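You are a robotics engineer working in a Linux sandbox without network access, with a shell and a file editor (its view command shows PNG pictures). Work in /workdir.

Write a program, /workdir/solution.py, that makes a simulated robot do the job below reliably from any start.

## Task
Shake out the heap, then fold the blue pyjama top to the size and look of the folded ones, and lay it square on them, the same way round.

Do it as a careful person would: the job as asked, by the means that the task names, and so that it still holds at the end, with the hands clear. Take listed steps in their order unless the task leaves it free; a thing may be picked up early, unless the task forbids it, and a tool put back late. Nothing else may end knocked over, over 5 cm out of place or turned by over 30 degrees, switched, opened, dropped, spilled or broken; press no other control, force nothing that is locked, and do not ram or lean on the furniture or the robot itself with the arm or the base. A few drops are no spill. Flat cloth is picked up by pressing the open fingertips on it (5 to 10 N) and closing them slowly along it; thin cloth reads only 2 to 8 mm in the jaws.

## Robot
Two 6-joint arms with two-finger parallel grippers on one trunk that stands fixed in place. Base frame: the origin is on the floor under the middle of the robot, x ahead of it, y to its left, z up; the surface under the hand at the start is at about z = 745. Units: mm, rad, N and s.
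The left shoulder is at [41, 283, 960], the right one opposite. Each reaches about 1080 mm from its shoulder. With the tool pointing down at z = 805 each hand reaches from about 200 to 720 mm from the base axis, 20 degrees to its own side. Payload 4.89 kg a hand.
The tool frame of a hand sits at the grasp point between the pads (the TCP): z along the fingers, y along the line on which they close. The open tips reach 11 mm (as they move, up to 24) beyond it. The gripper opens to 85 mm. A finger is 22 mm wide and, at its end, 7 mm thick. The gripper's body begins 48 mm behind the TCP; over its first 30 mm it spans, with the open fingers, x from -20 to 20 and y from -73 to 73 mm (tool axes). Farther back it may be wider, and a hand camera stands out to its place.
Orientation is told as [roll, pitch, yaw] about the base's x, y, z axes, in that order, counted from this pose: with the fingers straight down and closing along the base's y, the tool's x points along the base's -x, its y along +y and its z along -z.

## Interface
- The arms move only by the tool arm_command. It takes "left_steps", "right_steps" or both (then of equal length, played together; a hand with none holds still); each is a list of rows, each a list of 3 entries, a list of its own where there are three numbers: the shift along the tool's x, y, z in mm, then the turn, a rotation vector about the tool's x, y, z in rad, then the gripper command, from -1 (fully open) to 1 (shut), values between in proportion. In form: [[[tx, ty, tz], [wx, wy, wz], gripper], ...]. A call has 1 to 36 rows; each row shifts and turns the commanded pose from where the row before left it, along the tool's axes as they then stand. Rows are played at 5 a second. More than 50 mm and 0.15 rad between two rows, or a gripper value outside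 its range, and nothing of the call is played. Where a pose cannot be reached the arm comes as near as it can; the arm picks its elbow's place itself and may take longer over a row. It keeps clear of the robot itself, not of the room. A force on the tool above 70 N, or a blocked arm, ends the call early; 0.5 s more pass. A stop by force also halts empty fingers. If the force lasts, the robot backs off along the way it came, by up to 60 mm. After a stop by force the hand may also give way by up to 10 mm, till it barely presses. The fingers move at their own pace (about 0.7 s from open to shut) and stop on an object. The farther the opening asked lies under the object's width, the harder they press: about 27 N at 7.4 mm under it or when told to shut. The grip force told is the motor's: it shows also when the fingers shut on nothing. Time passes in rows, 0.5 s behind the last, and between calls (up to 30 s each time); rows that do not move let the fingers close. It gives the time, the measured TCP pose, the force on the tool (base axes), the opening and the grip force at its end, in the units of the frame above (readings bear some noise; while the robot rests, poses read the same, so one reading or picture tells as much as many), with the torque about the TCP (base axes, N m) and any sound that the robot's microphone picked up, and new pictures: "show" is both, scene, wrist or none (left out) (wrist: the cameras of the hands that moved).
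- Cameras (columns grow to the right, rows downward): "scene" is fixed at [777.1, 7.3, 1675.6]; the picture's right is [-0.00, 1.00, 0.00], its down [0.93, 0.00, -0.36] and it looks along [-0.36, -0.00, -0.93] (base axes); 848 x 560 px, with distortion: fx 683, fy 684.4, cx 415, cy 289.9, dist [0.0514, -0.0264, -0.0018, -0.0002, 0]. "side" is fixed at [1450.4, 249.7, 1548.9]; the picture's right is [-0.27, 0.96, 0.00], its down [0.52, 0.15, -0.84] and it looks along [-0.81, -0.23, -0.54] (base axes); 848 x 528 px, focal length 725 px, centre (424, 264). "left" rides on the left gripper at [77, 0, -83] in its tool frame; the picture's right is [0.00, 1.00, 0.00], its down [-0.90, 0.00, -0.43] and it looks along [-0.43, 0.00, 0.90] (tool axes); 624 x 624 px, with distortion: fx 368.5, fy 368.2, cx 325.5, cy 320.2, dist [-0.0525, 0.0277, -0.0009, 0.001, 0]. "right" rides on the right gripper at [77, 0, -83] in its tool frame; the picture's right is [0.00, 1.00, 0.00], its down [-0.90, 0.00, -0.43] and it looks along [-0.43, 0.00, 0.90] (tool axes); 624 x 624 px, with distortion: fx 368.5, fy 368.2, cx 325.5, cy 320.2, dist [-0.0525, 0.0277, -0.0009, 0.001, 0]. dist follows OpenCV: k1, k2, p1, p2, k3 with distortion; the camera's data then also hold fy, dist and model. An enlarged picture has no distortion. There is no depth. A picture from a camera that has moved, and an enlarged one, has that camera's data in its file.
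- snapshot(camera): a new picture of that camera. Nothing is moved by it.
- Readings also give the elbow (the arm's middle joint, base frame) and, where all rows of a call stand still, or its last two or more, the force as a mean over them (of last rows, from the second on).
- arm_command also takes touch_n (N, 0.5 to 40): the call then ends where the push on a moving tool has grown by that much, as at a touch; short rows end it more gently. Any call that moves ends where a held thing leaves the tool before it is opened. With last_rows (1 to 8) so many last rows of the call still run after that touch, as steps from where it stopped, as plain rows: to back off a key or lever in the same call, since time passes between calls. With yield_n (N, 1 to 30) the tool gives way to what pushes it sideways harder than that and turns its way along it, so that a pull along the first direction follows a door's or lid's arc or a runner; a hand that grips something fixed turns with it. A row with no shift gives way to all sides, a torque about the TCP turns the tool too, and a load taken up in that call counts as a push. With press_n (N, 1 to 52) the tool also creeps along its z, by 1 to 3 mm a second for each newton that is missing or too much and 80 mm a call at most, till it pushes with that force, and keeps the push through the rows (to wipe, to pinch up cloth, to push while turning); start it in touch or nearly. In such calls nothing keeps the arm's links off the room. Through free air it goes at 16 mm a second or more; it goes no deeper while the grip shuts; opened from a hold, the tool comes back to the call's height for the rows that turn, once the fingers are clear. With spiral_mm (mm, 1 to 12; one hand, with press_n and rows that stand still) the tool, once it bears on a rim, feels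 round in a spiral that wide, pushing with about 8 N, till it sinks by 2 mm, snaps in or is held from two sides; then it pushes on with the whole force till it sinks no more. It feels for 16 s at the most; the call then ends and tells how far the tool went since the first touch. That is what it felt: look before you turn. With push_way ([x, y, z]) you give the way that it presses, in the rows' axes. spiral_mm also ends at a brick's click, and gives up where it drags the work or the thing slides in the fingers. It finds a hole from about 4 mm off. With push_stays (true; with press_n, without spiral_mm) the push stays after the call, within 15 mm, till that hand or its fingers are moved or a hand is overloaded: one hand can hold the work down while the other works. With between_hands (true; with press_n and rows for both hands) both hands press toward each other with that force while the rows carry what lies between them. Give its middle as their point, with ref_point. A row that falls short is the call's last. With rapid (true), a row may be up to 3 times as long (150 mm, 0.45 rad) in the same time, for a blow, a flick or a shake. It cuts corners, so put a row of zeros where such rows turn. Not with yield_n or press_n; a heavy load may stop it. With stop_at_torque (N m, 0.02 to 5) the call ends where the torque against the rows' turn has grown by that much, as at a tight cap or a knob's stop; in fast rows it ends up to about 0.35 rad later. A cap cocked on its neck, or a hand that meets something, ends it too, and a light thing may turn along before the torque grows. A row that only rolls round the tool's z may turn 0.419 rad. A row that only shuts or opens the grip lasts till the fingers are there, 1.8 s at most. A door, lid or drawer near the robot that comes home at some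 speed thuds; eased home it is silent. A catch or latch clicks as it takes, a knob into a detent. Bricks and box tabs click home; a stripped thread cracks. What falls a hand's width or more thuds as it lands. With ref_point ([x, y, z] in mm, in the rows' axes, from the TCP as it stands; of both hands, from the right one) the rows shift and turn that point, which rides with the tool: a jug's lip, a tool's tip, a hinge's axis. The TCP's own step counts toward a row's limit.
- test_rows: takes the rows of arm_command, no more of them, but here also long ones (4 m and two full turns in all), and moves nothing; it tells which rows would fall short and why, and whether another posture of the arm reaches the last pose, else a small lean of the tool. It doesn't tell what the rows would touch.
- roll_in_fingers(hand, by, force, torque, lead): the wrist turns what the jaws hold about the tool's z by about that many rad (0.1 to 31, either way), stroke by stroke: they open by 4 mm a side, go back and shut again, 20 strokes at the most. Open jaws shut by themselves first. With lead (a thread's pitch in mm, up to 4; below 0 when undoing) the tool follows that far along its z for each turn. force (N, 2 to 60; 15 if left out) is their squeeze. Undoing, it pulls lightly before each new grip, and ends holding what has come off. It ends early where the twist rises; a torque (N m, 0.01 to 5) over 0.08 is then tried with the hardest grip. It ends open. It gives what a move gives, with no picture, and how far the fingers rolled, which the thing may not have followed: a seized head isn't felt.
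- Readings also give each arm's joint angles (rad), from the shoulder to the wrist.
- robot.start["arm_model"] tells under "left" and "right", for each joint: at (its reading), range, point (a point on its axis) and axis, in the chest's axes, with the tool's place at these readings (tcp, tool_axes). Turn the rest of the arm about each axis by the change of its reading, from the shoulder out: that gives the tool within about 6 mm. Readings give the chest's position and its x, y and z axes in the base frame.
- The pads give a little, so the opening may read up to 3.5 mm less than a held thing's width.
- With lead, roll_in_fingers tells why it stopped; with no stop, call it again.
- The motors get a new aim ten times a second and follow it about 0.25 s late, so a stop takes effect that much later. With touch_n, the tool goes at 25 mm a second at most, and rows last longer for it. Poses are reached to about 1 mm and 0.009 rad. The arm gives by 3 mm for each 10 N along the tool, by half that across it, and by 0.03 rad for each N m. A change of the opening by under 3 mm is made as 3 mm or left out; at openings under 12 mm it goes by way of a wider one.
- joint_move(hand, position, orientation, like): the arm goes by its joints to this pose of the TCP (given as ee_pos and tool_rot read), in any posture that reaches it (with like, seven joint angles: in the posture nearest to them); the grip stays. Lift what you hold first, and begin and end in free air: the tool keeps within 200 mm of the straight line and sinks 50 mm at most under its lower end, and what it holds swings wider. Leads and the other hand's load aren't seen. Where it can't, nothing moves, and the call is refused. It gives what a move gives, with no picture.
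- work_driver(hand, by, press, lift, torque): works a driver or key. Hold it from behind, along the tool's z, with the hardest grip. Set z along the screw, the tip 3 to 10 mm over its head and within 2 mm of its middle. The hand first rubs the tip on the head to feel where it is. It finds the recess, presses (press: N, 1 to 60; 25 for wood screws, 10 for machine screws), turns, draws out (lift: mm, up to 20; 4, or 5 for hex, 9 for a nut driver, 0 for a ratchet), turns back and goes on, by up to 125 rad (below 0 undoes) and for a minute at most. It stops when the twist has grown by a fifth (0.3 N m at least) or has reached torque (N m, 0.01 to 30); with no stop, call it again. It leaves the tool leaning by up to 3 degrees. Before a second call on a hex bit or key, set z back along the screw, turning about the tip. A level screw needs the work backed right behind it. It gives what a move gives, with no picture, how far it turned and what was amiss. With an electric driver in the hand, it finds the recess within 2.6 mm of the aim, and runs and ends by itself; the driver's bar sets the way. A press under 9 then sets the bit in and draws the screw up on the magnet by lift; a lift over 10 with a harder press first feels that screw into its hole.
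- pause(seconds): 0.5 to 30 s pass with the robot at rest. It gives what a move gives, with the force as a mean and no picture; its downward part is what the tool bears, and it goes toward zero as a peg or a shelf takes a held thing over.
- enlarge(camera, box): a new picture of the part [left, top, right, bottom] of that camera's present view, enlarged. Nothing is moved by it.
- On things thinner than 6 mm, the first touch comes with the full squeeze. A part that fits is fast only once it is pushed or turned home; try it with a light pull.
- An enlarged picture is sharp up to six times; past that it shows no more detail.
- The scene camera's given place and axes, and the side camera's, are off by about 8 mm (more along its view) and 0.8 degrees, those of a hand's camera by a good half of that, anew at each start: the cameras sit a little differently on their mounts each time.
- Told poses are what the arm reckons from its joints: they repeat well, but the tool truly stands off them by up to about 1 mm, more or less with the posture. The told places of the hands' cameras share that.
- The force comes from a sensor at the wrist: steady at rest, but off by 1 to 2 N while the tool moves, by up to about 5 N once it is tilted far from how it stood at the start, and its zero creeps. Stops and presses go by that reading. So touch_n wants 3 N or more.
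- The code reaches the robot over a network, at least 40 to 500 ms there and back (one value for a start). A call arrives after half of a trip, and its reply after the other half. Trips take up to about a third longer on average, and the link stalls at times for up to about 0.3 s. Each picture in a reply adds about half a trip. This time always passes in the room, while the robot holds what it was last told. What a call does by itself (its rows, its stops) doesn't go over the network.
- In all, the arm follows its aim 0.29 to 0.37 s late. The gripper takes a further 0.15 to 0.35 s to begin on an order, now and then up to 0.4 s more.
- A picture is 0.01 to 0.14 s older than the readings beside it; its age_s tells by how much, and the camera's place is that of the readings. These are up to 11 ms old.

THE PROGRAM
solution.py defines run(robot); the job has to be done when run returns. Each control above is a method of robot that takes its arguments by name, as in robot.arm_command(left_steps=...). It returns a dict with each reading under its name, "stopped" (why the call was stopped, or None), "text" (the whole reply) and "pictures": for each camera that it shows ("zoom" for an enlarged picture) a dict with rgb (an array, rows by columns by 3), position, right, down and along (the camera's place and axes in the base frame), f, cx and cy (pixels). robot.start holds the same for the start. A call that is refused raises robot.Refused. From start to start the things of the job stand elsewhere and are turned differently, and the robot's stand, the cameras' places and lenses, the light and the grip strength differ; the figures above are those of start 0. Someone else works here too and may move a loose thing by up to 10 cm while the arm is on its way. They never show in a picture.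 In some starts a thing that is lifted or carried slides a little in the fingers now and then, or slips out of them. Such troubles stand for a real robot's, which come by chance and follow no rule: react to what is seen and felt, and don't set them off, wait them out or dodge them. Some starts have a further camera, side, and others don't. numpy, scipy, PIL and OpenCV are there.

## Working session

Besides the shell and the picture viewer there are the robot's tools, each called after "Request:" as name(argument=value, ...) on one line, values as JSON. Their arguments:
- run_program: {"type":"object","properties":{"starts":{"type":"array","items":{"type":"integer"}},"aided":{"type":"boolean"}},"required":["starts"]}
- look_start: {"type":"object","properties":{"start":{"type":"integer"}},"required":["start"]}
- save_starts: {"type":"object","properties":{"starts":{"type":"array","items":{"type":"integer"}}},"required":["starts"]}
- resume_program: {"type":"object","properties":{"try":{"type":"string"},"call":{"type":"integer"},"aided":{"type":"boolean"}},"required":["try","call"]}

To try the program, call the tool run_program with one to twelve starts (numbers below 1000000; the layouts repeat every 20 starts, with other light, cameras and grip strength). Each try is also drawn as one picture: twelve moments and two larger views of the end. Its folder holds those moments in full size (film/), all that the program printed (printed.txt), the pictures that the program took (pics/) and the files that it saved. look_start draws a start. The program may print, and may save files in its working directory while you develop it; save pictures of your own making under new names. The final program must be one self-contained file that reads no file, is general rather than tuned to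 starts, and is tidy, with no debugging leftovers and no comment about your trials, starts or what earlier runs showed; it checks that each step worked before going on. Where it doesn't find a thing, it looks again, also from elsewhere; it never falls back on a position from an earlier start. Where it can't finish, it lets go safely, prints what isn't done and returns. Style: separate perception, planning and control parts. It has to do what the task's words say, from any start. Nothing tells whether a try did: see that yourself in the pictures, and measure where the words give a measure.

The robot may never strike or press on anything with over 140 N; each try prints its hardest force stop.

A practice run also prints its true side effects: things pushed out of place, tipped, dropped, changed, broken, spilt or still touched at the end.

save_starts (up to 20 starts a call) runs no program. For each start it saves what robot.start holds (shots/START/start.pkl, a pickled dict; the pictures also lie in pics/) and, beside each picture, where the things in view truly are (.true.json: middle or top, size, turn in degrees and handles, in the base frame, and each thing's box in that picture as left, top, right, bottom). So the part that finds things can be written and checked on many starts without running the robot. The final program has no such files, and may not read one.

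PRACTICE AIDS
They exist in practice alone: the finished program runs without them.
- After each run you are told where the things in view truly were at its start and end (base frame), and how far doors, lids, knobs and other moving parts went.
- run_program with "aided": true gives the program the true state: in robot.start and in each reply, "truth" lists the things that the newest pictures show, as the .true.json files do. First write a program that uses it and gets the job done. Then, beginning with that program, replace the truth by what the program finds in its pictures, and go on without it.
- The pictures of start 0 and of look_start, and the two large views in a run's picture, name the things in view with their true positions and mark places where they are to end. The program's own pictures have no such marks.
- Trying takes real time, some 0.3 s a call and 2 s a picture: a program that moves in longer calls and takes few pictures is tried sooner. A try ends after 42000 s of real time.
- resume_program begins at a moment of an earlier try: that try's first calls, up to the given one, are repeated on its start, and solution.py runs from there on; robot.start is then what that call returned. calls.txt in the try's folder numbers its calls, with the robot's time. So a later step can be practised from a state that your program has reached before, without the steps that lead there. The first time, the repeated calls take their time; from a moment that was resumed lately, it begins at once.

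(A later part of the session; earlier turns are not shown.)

View /tmp/m.png

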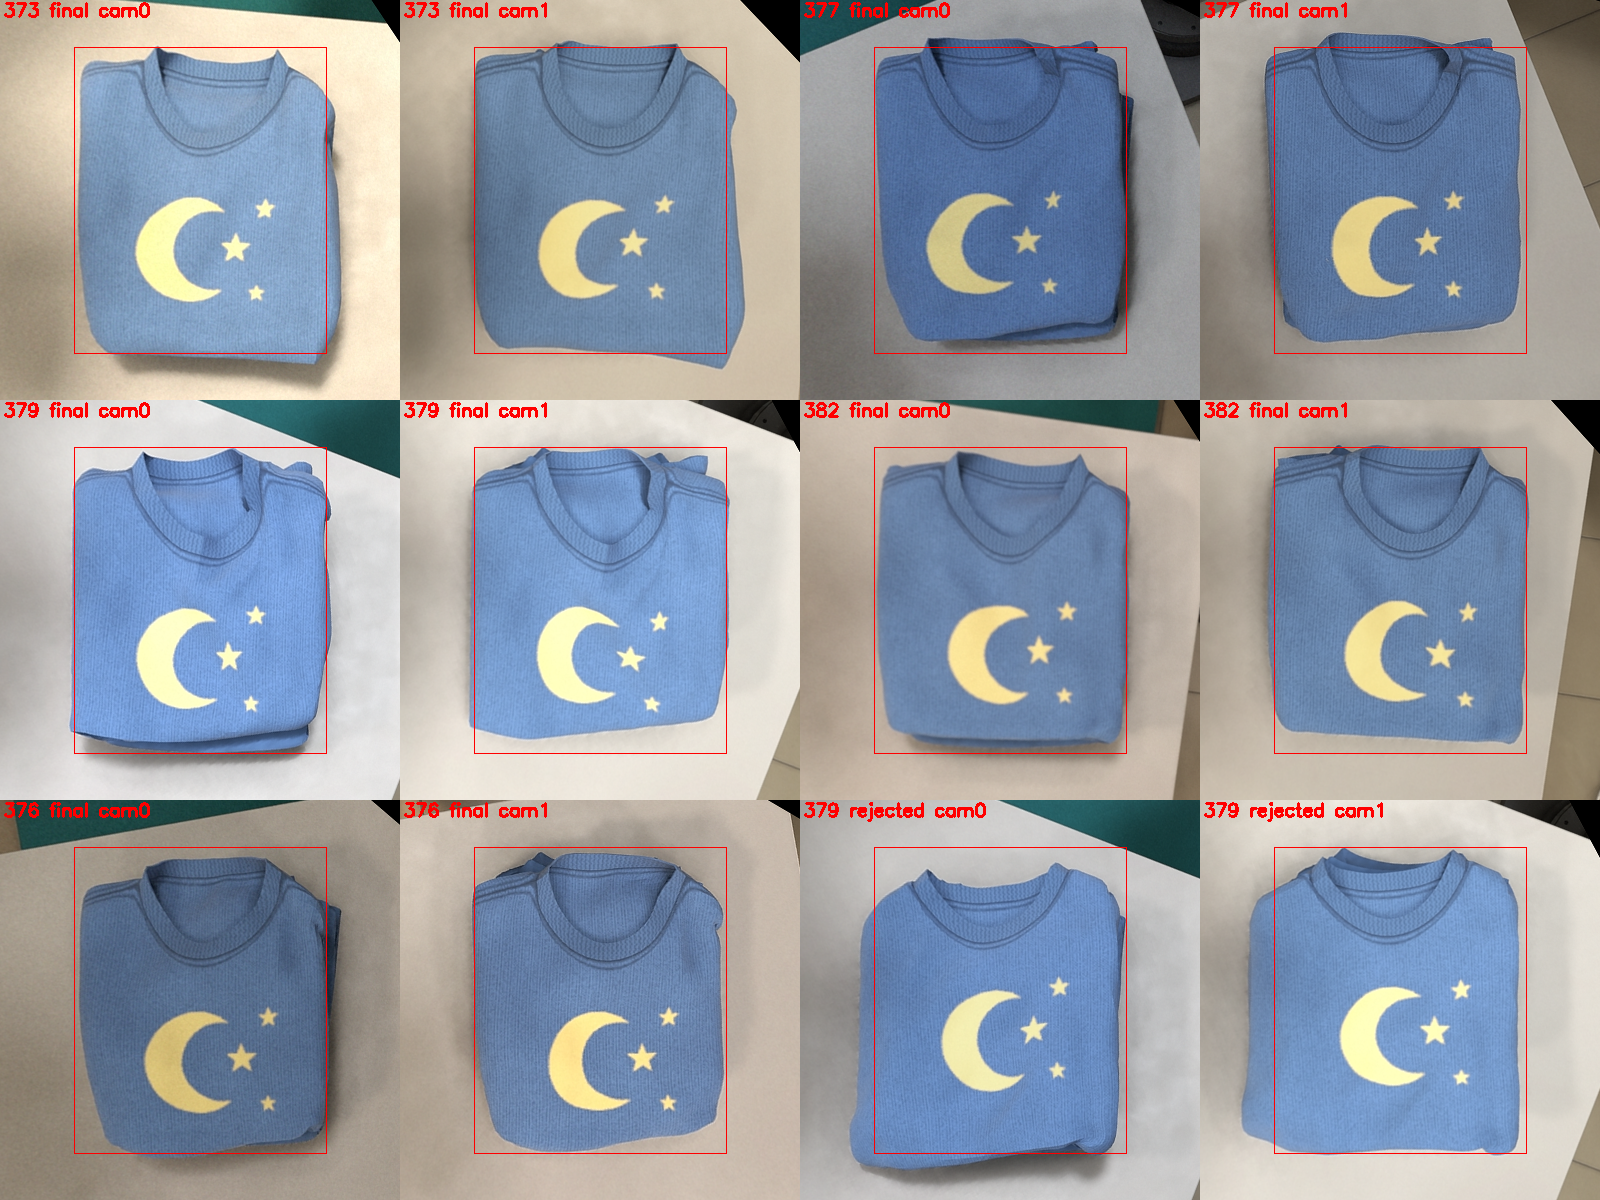

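View /workdir/runs/030_start379/film.png

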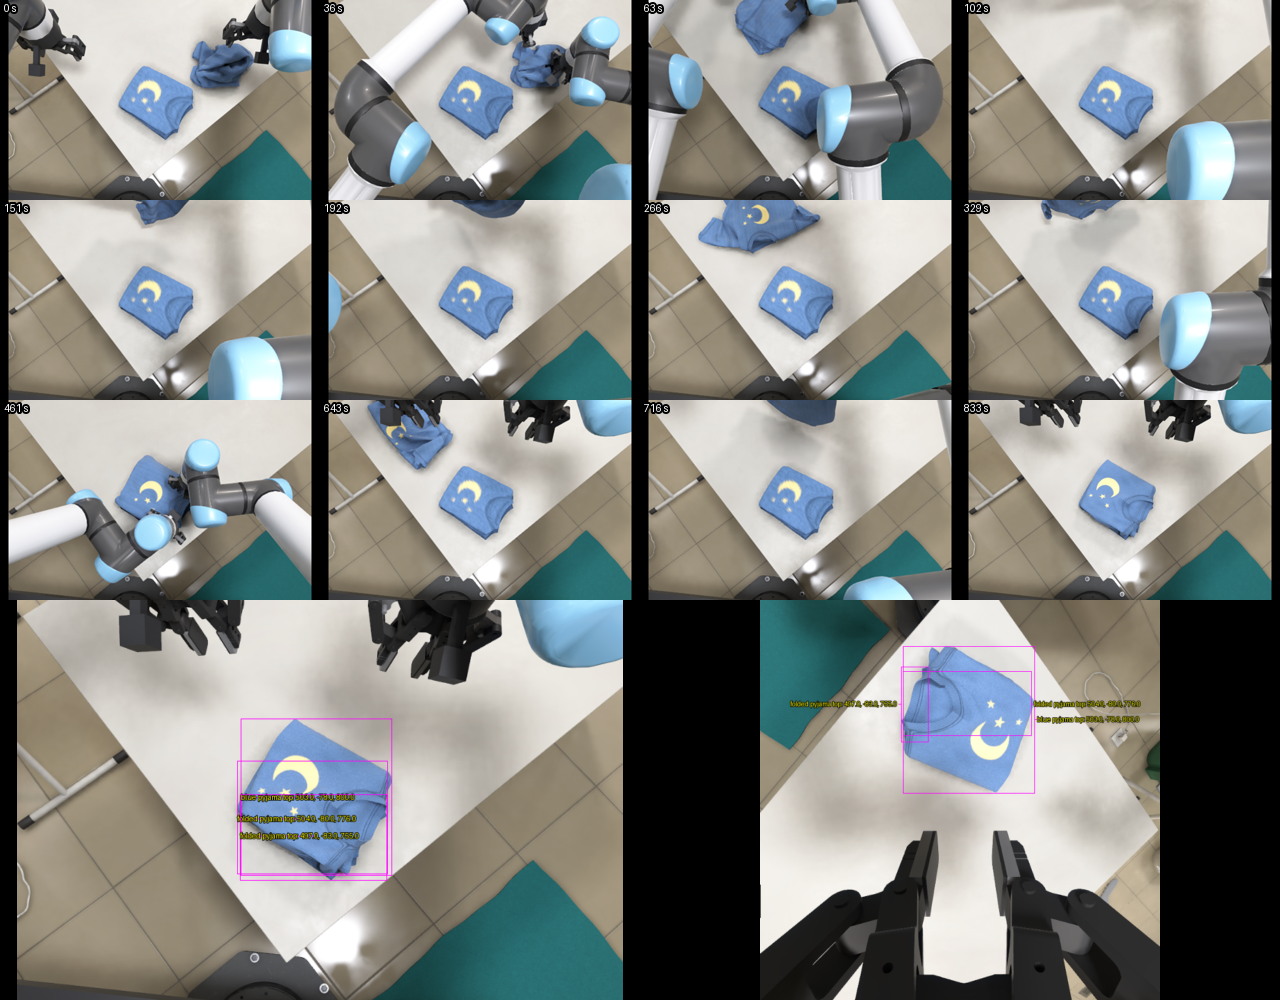

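```bash
cd /workdir; cat src/70_job.py 2>/dev/null || ls src; grep -n "open(\|import \|truth\|pickle\|imwrite\|\.save(\|time\.sleep" solution.py
```

```text
# ---------------------------------------------------------------------------
# The job
# ---------------------------------------------------------------------------

MOST_ROUNDS, MOST_STACKINGS = 28, 4
TIME_LIMIT, TIME_TO_REFOLD = 1000.0, 260.0
DEEPEST_WRINKLES, MOST_TUCKED = 0.021, 9.0
LONGEST_PLEATS, MOST_OVERHANG = 90.0, 14.5


def stack_fault(stack, top, pile, leeway):
    """What is wrong with the folded top on the pile, or None. Top is what it was like before the last fold."""
    front = stack.front
    if front is None or front.neckline < 0.78 or front.pleats > leeway * LONGEST_PLEATS:
        return "its collar and front don't lie smooth on top"
    ends = pile.local(front.frame.point(np.array([top.collar, top.fold]), 0.0))
    if np.abs(ends - [(-pile.length / 2 - 3, 0), (pile.length / 2 + 3, 0)]).max() > 19:
        return "it doesn't lie square on the pile"
    with_collar = replace(pile, origin=pile.point(-3.0, 0.0), length=pile.length + 6)
    if with_collar.distance(front.outline).max() > leeway * MOST_OVERHANG:
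        return "it sticks out over the pile"
    if top.collar + COLLAR_RISE - front.top_edge(62, np.inf) > leeway * MOST_OVERHANG:
        return "its hem shows above the shoulders"
    return None


class Job:
    def __init__(self, robot):
        self.hands = Hands(robot)
        self.eyes = Eyes(self.hands)
        self.place, self.radius = None, 180.0       # where the top is expected, and how far it may spread
        self.spine = None                           # along the middle of the body, after it was laid out by the hem
        self.spreadings = self.smoothings = self.stackings = 0
        self.most_open = self.length_trim = 0.0
        self.half_folded = self.on_pile = False
        self.last_held, self.repeats, self.missed = [], 0, []
        self.undone = "the heap isn't shaken out, and the top is neither folded nor laid on the pile"

    def time_left(self):
        return TIME_LIMIT - self.hands.reading["time_s"]

    def work(self):
        for _ in range(MOST_ROUNDS):
            try:
                self.advance()
            except (Setback, ValueError) as trouble:    # a spoilt picture may leave nothing to measure
                print("Looking again, as", trouble)
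                self.set_down()
            out_of_time = self.time_left() < (TIME_TO_REFOLD if self.on_pile else 0)
            if self.undone is None or self.stackings == MOST_STACKINGS or out_of_time:
                return

    def advance(self):
        """Look at how things lie, and do the next step that this allows."""
        if self.hands.pile is None:
            self.place = self.eyes.survey()
        if self.on_pile:
            return self.take_off_pile()
        self.eyes.check_pile()
        garment = self.eyes.find_garment(self.place, self.radius)
        if garment is None:
            self.on_pile = True
            raise Setback("the top doesn't lie loose on the table")
        self.place, self.most_open = garment.centre, max(self.most_open, garment.openness)
        if self.half_folded:
            return self.unfold(garment)
        shoulders = garment.shoulders() if self.spreadings else None
        if shoulders is None:
            return self.open_further(garment, self.spine)
        options = partial(self.shoulder_options, shoulders.frame, SHOULDER_PINCH)
        open_enough = self.most_open >= OPEN_ENOUGH - 0.02 * max(self.spreadings - 3, 0)
        if open_enough and any(self.fold_bottom(grasps, shoulders) for grasps in options()):
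            return self.stack(self.check_fold(shoulders.face_up))
        if not self.repeats and any(map(self.take, options(COLLAR_PINCH))):
            return self.spread(SHOULDER_DROP + 20, BODY_WIDTH - 30, None)
        return self.open_further(garment, shoulders.frame)

    def open_further(self, garment, spine):
        """Shake the top out by its most promising corners."""
        shunned = [(place, 35.0 * (1 + self.repeats)) for place in self.last_held]
        shunned += [(place, 90.0) for place in self.missed]
        for grasps, hem in corner_grasps(garment, spine, self.hands.pile, shunned)[:30]:
            if self.take(grasps):
                return self.spread_by_hem() if hem else self.spread(None, BODY_WIDTH - 30, 460.0)
        raise Setback("the arms can't get at the cloth")

    def spread_by_hem(self):
        self.spread(HEM_DROP, SHOULDER_SPAN, 320.0)
        left, right = self.last_held
        self.spine = Frame((left + right) / 2, float(azimuth(left - right)) + 90)

    def unfold(self, garment):
        """Undo a half fold. It is lifted by the collar, as a pinch at the shoulders would take the hem along."""
        front = garment.front
        if front:
            pinches = [(front.top_edge(0, 65) + along, across) for along, across in UNFOLDING_PINCHES]
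            if any(map(self.take, self.shoulder_options(front.frame, *pinches))):
                return self.spread(HEM_DROP, BODY_WIDTH - 30, None)
        return self.open_further(garment, front and front.frame)

    def take(self, grasps, turn=None, onward=None):
        """Pinch the cloth; False if the arms can't get at these grasps or can't go on from there."""
        routes = self.hands.reach_for(grasps, 90 - bar_of(grasps) if turn is None else turn, onward)
        if routes is None:
            return False
        empty = self.hands.take(grasps, routes)
        if empty:
            self.missed += [grasps[hand].point for hand in empty]
            raise Setback("a pinch came up empty")
        again = all(any(length(grasp.point - place) < 60 for place in self.last_held) for grasp in grasps.values())
        self.repeats = self.repeats + 1 if again else 0
        return True

    def shoulder_options(self, frame, *pinches):
        for pinch in pinches:
            for grasps in shoulder_grasps(frame, *pinch):
                misses = sum(length(grasp.point - place) < 15 for grasp in grasps.values() for place in self.missed)
                if clear_of(self.hands.pile, grasps) and misses < 2:
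                    yield grasps

    def take_off_pile(self):
        """Lift the top off the pile again, by its collar if that shows, and lay it out."""
        pile = self.hands.pile
        self.on_pile = False
        front = self.eyes.see_stack().front
        options = shoulder_grasps(front.frame, 32.0, 62.0, pile.top + 12) if front else []
        options += [{hand: Grasp(pile.origin, pile.axis, 90, pile.top + 12)} for hand in HANDS]
        if not any(self.take(grasps) for grasps in options):
            raise Setback("the arms can't get at the cloth on the pile")
        self.undone = "the top is neither folded nor laid on the pile"
        self.spread(HEM_DROP, BODY_WIDTH - 30, None)

    def spread(self, drop, low_span, widest):
        """Lift what the hands hold, stretch it up to the widest span, shake it and lay it out flat."""
        hands, table, pile = self.hands, self.eyes.table, self.hands.pile
        hold = hands.hold()
        hands.move(lifting_path(hold, hanging_place(table, pile), (drop or 370) + 25))
        hold = hands.pull_taut(widest) if widest and len(hold.yaws) == 2 else hands.hold()
        hands.shake(hold, 1 if drop else 2)
        self.lay_out(hold, drop or np.clip(0.8 * FLAT_AREA / max(hold.span, 1), 320, 410), low_span)
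        self.spreadings += 1

    def lay_out(self, hold, drop, low_span):
        paths = spreading_paths(hold, drop, low_span, self.eyes.table, self.hands.pile)
        route = self.hands.first_route(paths, "there is no room to lay the cloth out")
        self.hands.follow(route, shift=42)
        hand = next(iter(hold.yaws))
        touchdown = [station for station in route if station[hand].point[2] > TABLE_Z + drop - 40][-1]
        self.release((Hold.of(touchdown, hold.yaws).centre + self.hands.hold().centre) / 2, WIDE_VIEW)

    def release(self, place, radius, brushing=None):
        holding, aims = self.hands.holding(), self.hands.aims()
        self.place, self.radius, self.spine, self.half_folded = place, radius, None, False
        self.last_held, self.missed = [aims[hand].point[:2] for hand in holding], []
        if brushing is None:
            self.hands.let_go(holding)
        else:
            self.hands.brush_off(brushing)

    def folded_size(self):
        """The length that the top is to get, and how far from its middle the sides are folded."""
        return self.hands.pile.length + 7, self.hands.pile.width / 2 - 2.5

    def can_stack(self, top):
        """Whether the arms could go on from a half folded top, even if it came to lie a little off."""
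        pile, half_width = self.hands.pile, self.folded_size()[1]
        for error in (-15.0, 15.0):
            off = replace(top, frame=Frame(top.frame.point(error, 0.0), top.frame.axis))
            path = partial(stacking_path, top=off, half_width=half_width, pile=pile)
            if not any(self.hands.reach_for(grasps, wrap(pile.axis - top.frame.axis), path)
                       for grasps in islice(side_grasps(off, half_width, pile), 1)):
                return False
        return True

    def fold_bottom(self, grasps, shoulders):
        """Lift the top by its shoulders and lay it down with its bottom folded under; False if the arms can't."""
        hands, table, pile = self.hands, self.eyes.table, self.hands.pile
        facing = shoulders.facing(bar_of(grasps))
        lifting_place = (self.place + hanging_place(table, pile)) / 2
        folded_length = self.folded_size()[0] + self.length_trim + FRONT_PINCH_LOSS * shoulders.face_up
        for top in islice(filter(self.can_stack, bottom_fold_places(facing, folded_length, table, pile)), 4):
            path = partial(bottom_fold_path, top=top, facing=facing, lifting_place=lifting_place)
            if self.take(grasps, wrap(top.frame.axis + 90 * facing - 90) + 90 - bar_of(grasps), path):
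                self.undone = "the top is neither folded nor laid on the pile"
                waypoints = path(hands.hold())
                hands.move(waypoints[:3], rest=2)
                hands.move(waypoints[3:], shift=32)
                # Shoulders that were pinched from behind roll over to the front.
                brushing = None if shoulders.face_up else top.frame.axis + 180
                self.release(top.frame.point(0.4 * top.fold, 0.0), 210.0, brushing)
                self.half_folded = True
                return True
        return False

    def check_fold(self, pinched_in_front):
        """The half folded top, if it is fit to go on with."""
        self.eyes.check_pile()
        garment = self.eyes.find_garment(self.place, self.radius, TABLE_Z + 16)
        if garment is None:
            raise Setback("the top isn't where it was folded")
        self.place, top = garment.centre, measure_half_fold(garment, pinched_in_front)
        if self.time_left() < TIME_TO_REFOLD:
            return top
        if max(garment.front.wrinkles / DEEPEST_WRINKLES, top.tucked / MOST_TUCKED) > 1 + 0.5 * self.smoothings:
            self.smoothings += 1
            raise Setback("the front is wrinkled or its collar is bent under")
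        excess = top.fold - top.collar - self.folded_size()[0]
        if not -16 <= excess <= 13:
            self.length_trim = np.clip(self.length_trim - 0.6 * excess, -15, 15)
            raise Setback("the folded length is off by %d mm" % excess)
        return top

    def stack(self, top):
        """Fold the sides under while laying the top on the pile."""
        hands, pile, half_width = self.hands, self.hands.pile, self.folded_size()[1]
        path = partial(stacking_path, top=top, half_width=half_width, pile=pile)
        turn = wrap(pile.axis - top.frame.axis)
        if not any(self.take(grasps, turn, path) for grasps in side_grasps(top, half_width, pile)):
            raise Setback("the arms can't get at the folded top's side")
        waypoints = path(hands.hold())
        hands.move(waypoints[:3], shift=38, rest=2)
        hands.move(waypoints[3:], shift=30)
        self.on_pile, self.stackings = True, self.stackings + 1
        self.release(pile.origin, WIDE_VIEW)
        hands.pat()
        fault = stack_fault(self.eyes.see_stack(), top, pile, 1.0 if self.stackings == 1 else 1.25)
        self.undone = fault and "the folded top lies on the pile, but " + fault
        if fault:
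            raise Setback(fault)

    def set_down(self):
        """Leave on the table whatever the hands still hold, and get them clear of it."""
        hands = self.hands
        try:
            holding = hands.holding()
            if any(hands.aims()[hand].point[2] > hands.pile.top + 60 for hand in holding):
                if len(holding) == 1:
                    hands.let_go([OTHER[holding[0]]])
                    hands.travel([[{OTHER[holding[0]]: PARKED[OTHER[holding[0]]]}]])
                self.lay_out(hands.hold(), 410.0, BODY_WIDTH - 30)
        except Setback as trouble:
            print("Letting go here, as", trouble)
        try:
            low = [hand for hand in HANDS if hands.opening[hand] == 0 or hands.aims()[hand].point[2] < HOVER_Z + 40]
            if low:
                hands.let_go(low)
        except Setback as trouble:
            print("The hands aren't clear, as", trouble)


def run(robot):
    job = Job(robot)
    job.work()
    print("Not done: %s." % job.undone if job.undone else "The top lies folded on the pile.")
5:from dataclasses import dataclass, field, replace
6:from functools import cached_property, partial
7:from itertools import islice, permutations, product
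9:import cv2
10:import numpy as np
11:from scipy import ndimage
12:from scipy.spatial.transform import Rotation
1302:    def open(self, hands):
1308:        self.open(hands)
1320:        self.open(HANDS)
```

```bash
cd /workdir; sed -n 1,90p solution.py; grep -n -i "trial\|start [0-9]\|earlier run\|debug\|todo\|tuned" solution.py; python3 -m pyflakes solution.py 2>&1 | head; cmp solution.py runs/030_start389/solution.py && cmp solution.py runs/029_start340/solution.py && echo "same as both batches"
```

```text
"""Shake out a pyjama top, fold it and lay it on the pile of folded ones.

Lengths are in mm and angles in degrees, in the robot's base frame.
"""
from dataclasses import dataclass, field, replace
from functools import cached_property, partial
from itertools import islice, permutations, product

import cv2
import numpy as np
from scipy import ndimage
from scipy.spatial.transform import Rotation

HANDS = ("left", "right")
SIDE = {"left": 1, "right": -1}
OTHER = {"left": "right", "right": "left"}
UP = np.array([0.0, 0.0, 1.0])
TABLE_Z = 745.0


class Setback(Exception):
    """A step did not work out; the garment has to be looked at anew."""


def heading(angle):
    """The level unit vector (x, y) at an azimuth."""
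    angle = np.radians(angle)
    return np.stack([np.cos(angle), np.sin(angle)], -1)


def azimuth(vector):
    vector = np.asarray(vector)
    return np.degrees(np.arctan2(vector[..., 1], vector[..., 0]))


def wrap(angle, period=360.0):
    return (angle + period / 2) % period - period / 2


def length(vector):
    return np.linalg.norm(vector, axis=-1)


def at_height(xy, z):
    xy = np.asarray(xy, float)[..., :2]
    return np.concatenate([xy, np.broadcast_to(z, xy.shape[:-1])[..., None]], -1)


@dataclass
class Frame:
    """A point on the table and an azimuth; on a garment that runs from the collar downward."""
    origin: np.ndarray
    axis: float

    def local(self, xy):
        offset = np.asarray(xy)[..., :2] - self.origin
        return np.stack([offset @ heading(self.axis), offset @ heading(self.axis + 90)], -1)

    def point(self, along, across):
        return (self.origin + np.multiply.outer(along, heading(self.axis))
                + np.multiply.outer(across, heading(self.axis + 90)))


@dataclass
class Box(Frame):
    """A rectangle round its origin."""
    length: float
    width: float
    top: float = TABLE_Z

    def corners(self, margin=0.0):
        return np.array([self.point(a * (self.length / 2 + margin), b * (self.width / 2 + margin))
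                         for a, b in ((-1, -1), (-1, 1), (1, 1), (1, -1))])

    def distance(self, xy):
        """Distance from the outline, below zero inside."""
        excess = np.abs(self.local(xy)) - [self.length / 2, self.width / 2]
        return length(np.maximum(excess, 0)) + np.minimum(excess.max(-1), 0)


# ---------------------------------------------------------------------------
# Perception: pictures redrawn as seen from above
# ---------------------------------------------------------------------------

CLOTH_Z = TABLE_Z + 6
FINGER_SLOPE = 0.08         # below this line of sight a hand camera may see its own fingers


def project(picture, points):
    """Columns and rows of points in a picture, and their slope below its axis."""
python3.13: No module named pyflakes
same as both batches
```

```bash
cd /workdir; grep -v "^The top lies folded on the pile.$" runs/029_*/printed.txt runs/030_*/printed.txt; grep -l "^The top lies folded on the pile.$" runs/029_*/printed.txt runs/030_*/printed.txt | wc -l; python3 -m py_compile solution.py && echo compiles
```

```text
runs/029_start350/printed.txt:Looking again, as it sticks out over the pile
runs/030_start379/printed.txt:Looking again, as it sticks out over the pile
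runs/030_start379/printed.txt:Looking again, as the front is wrinkled or its collar is bent under
24
compiles
```

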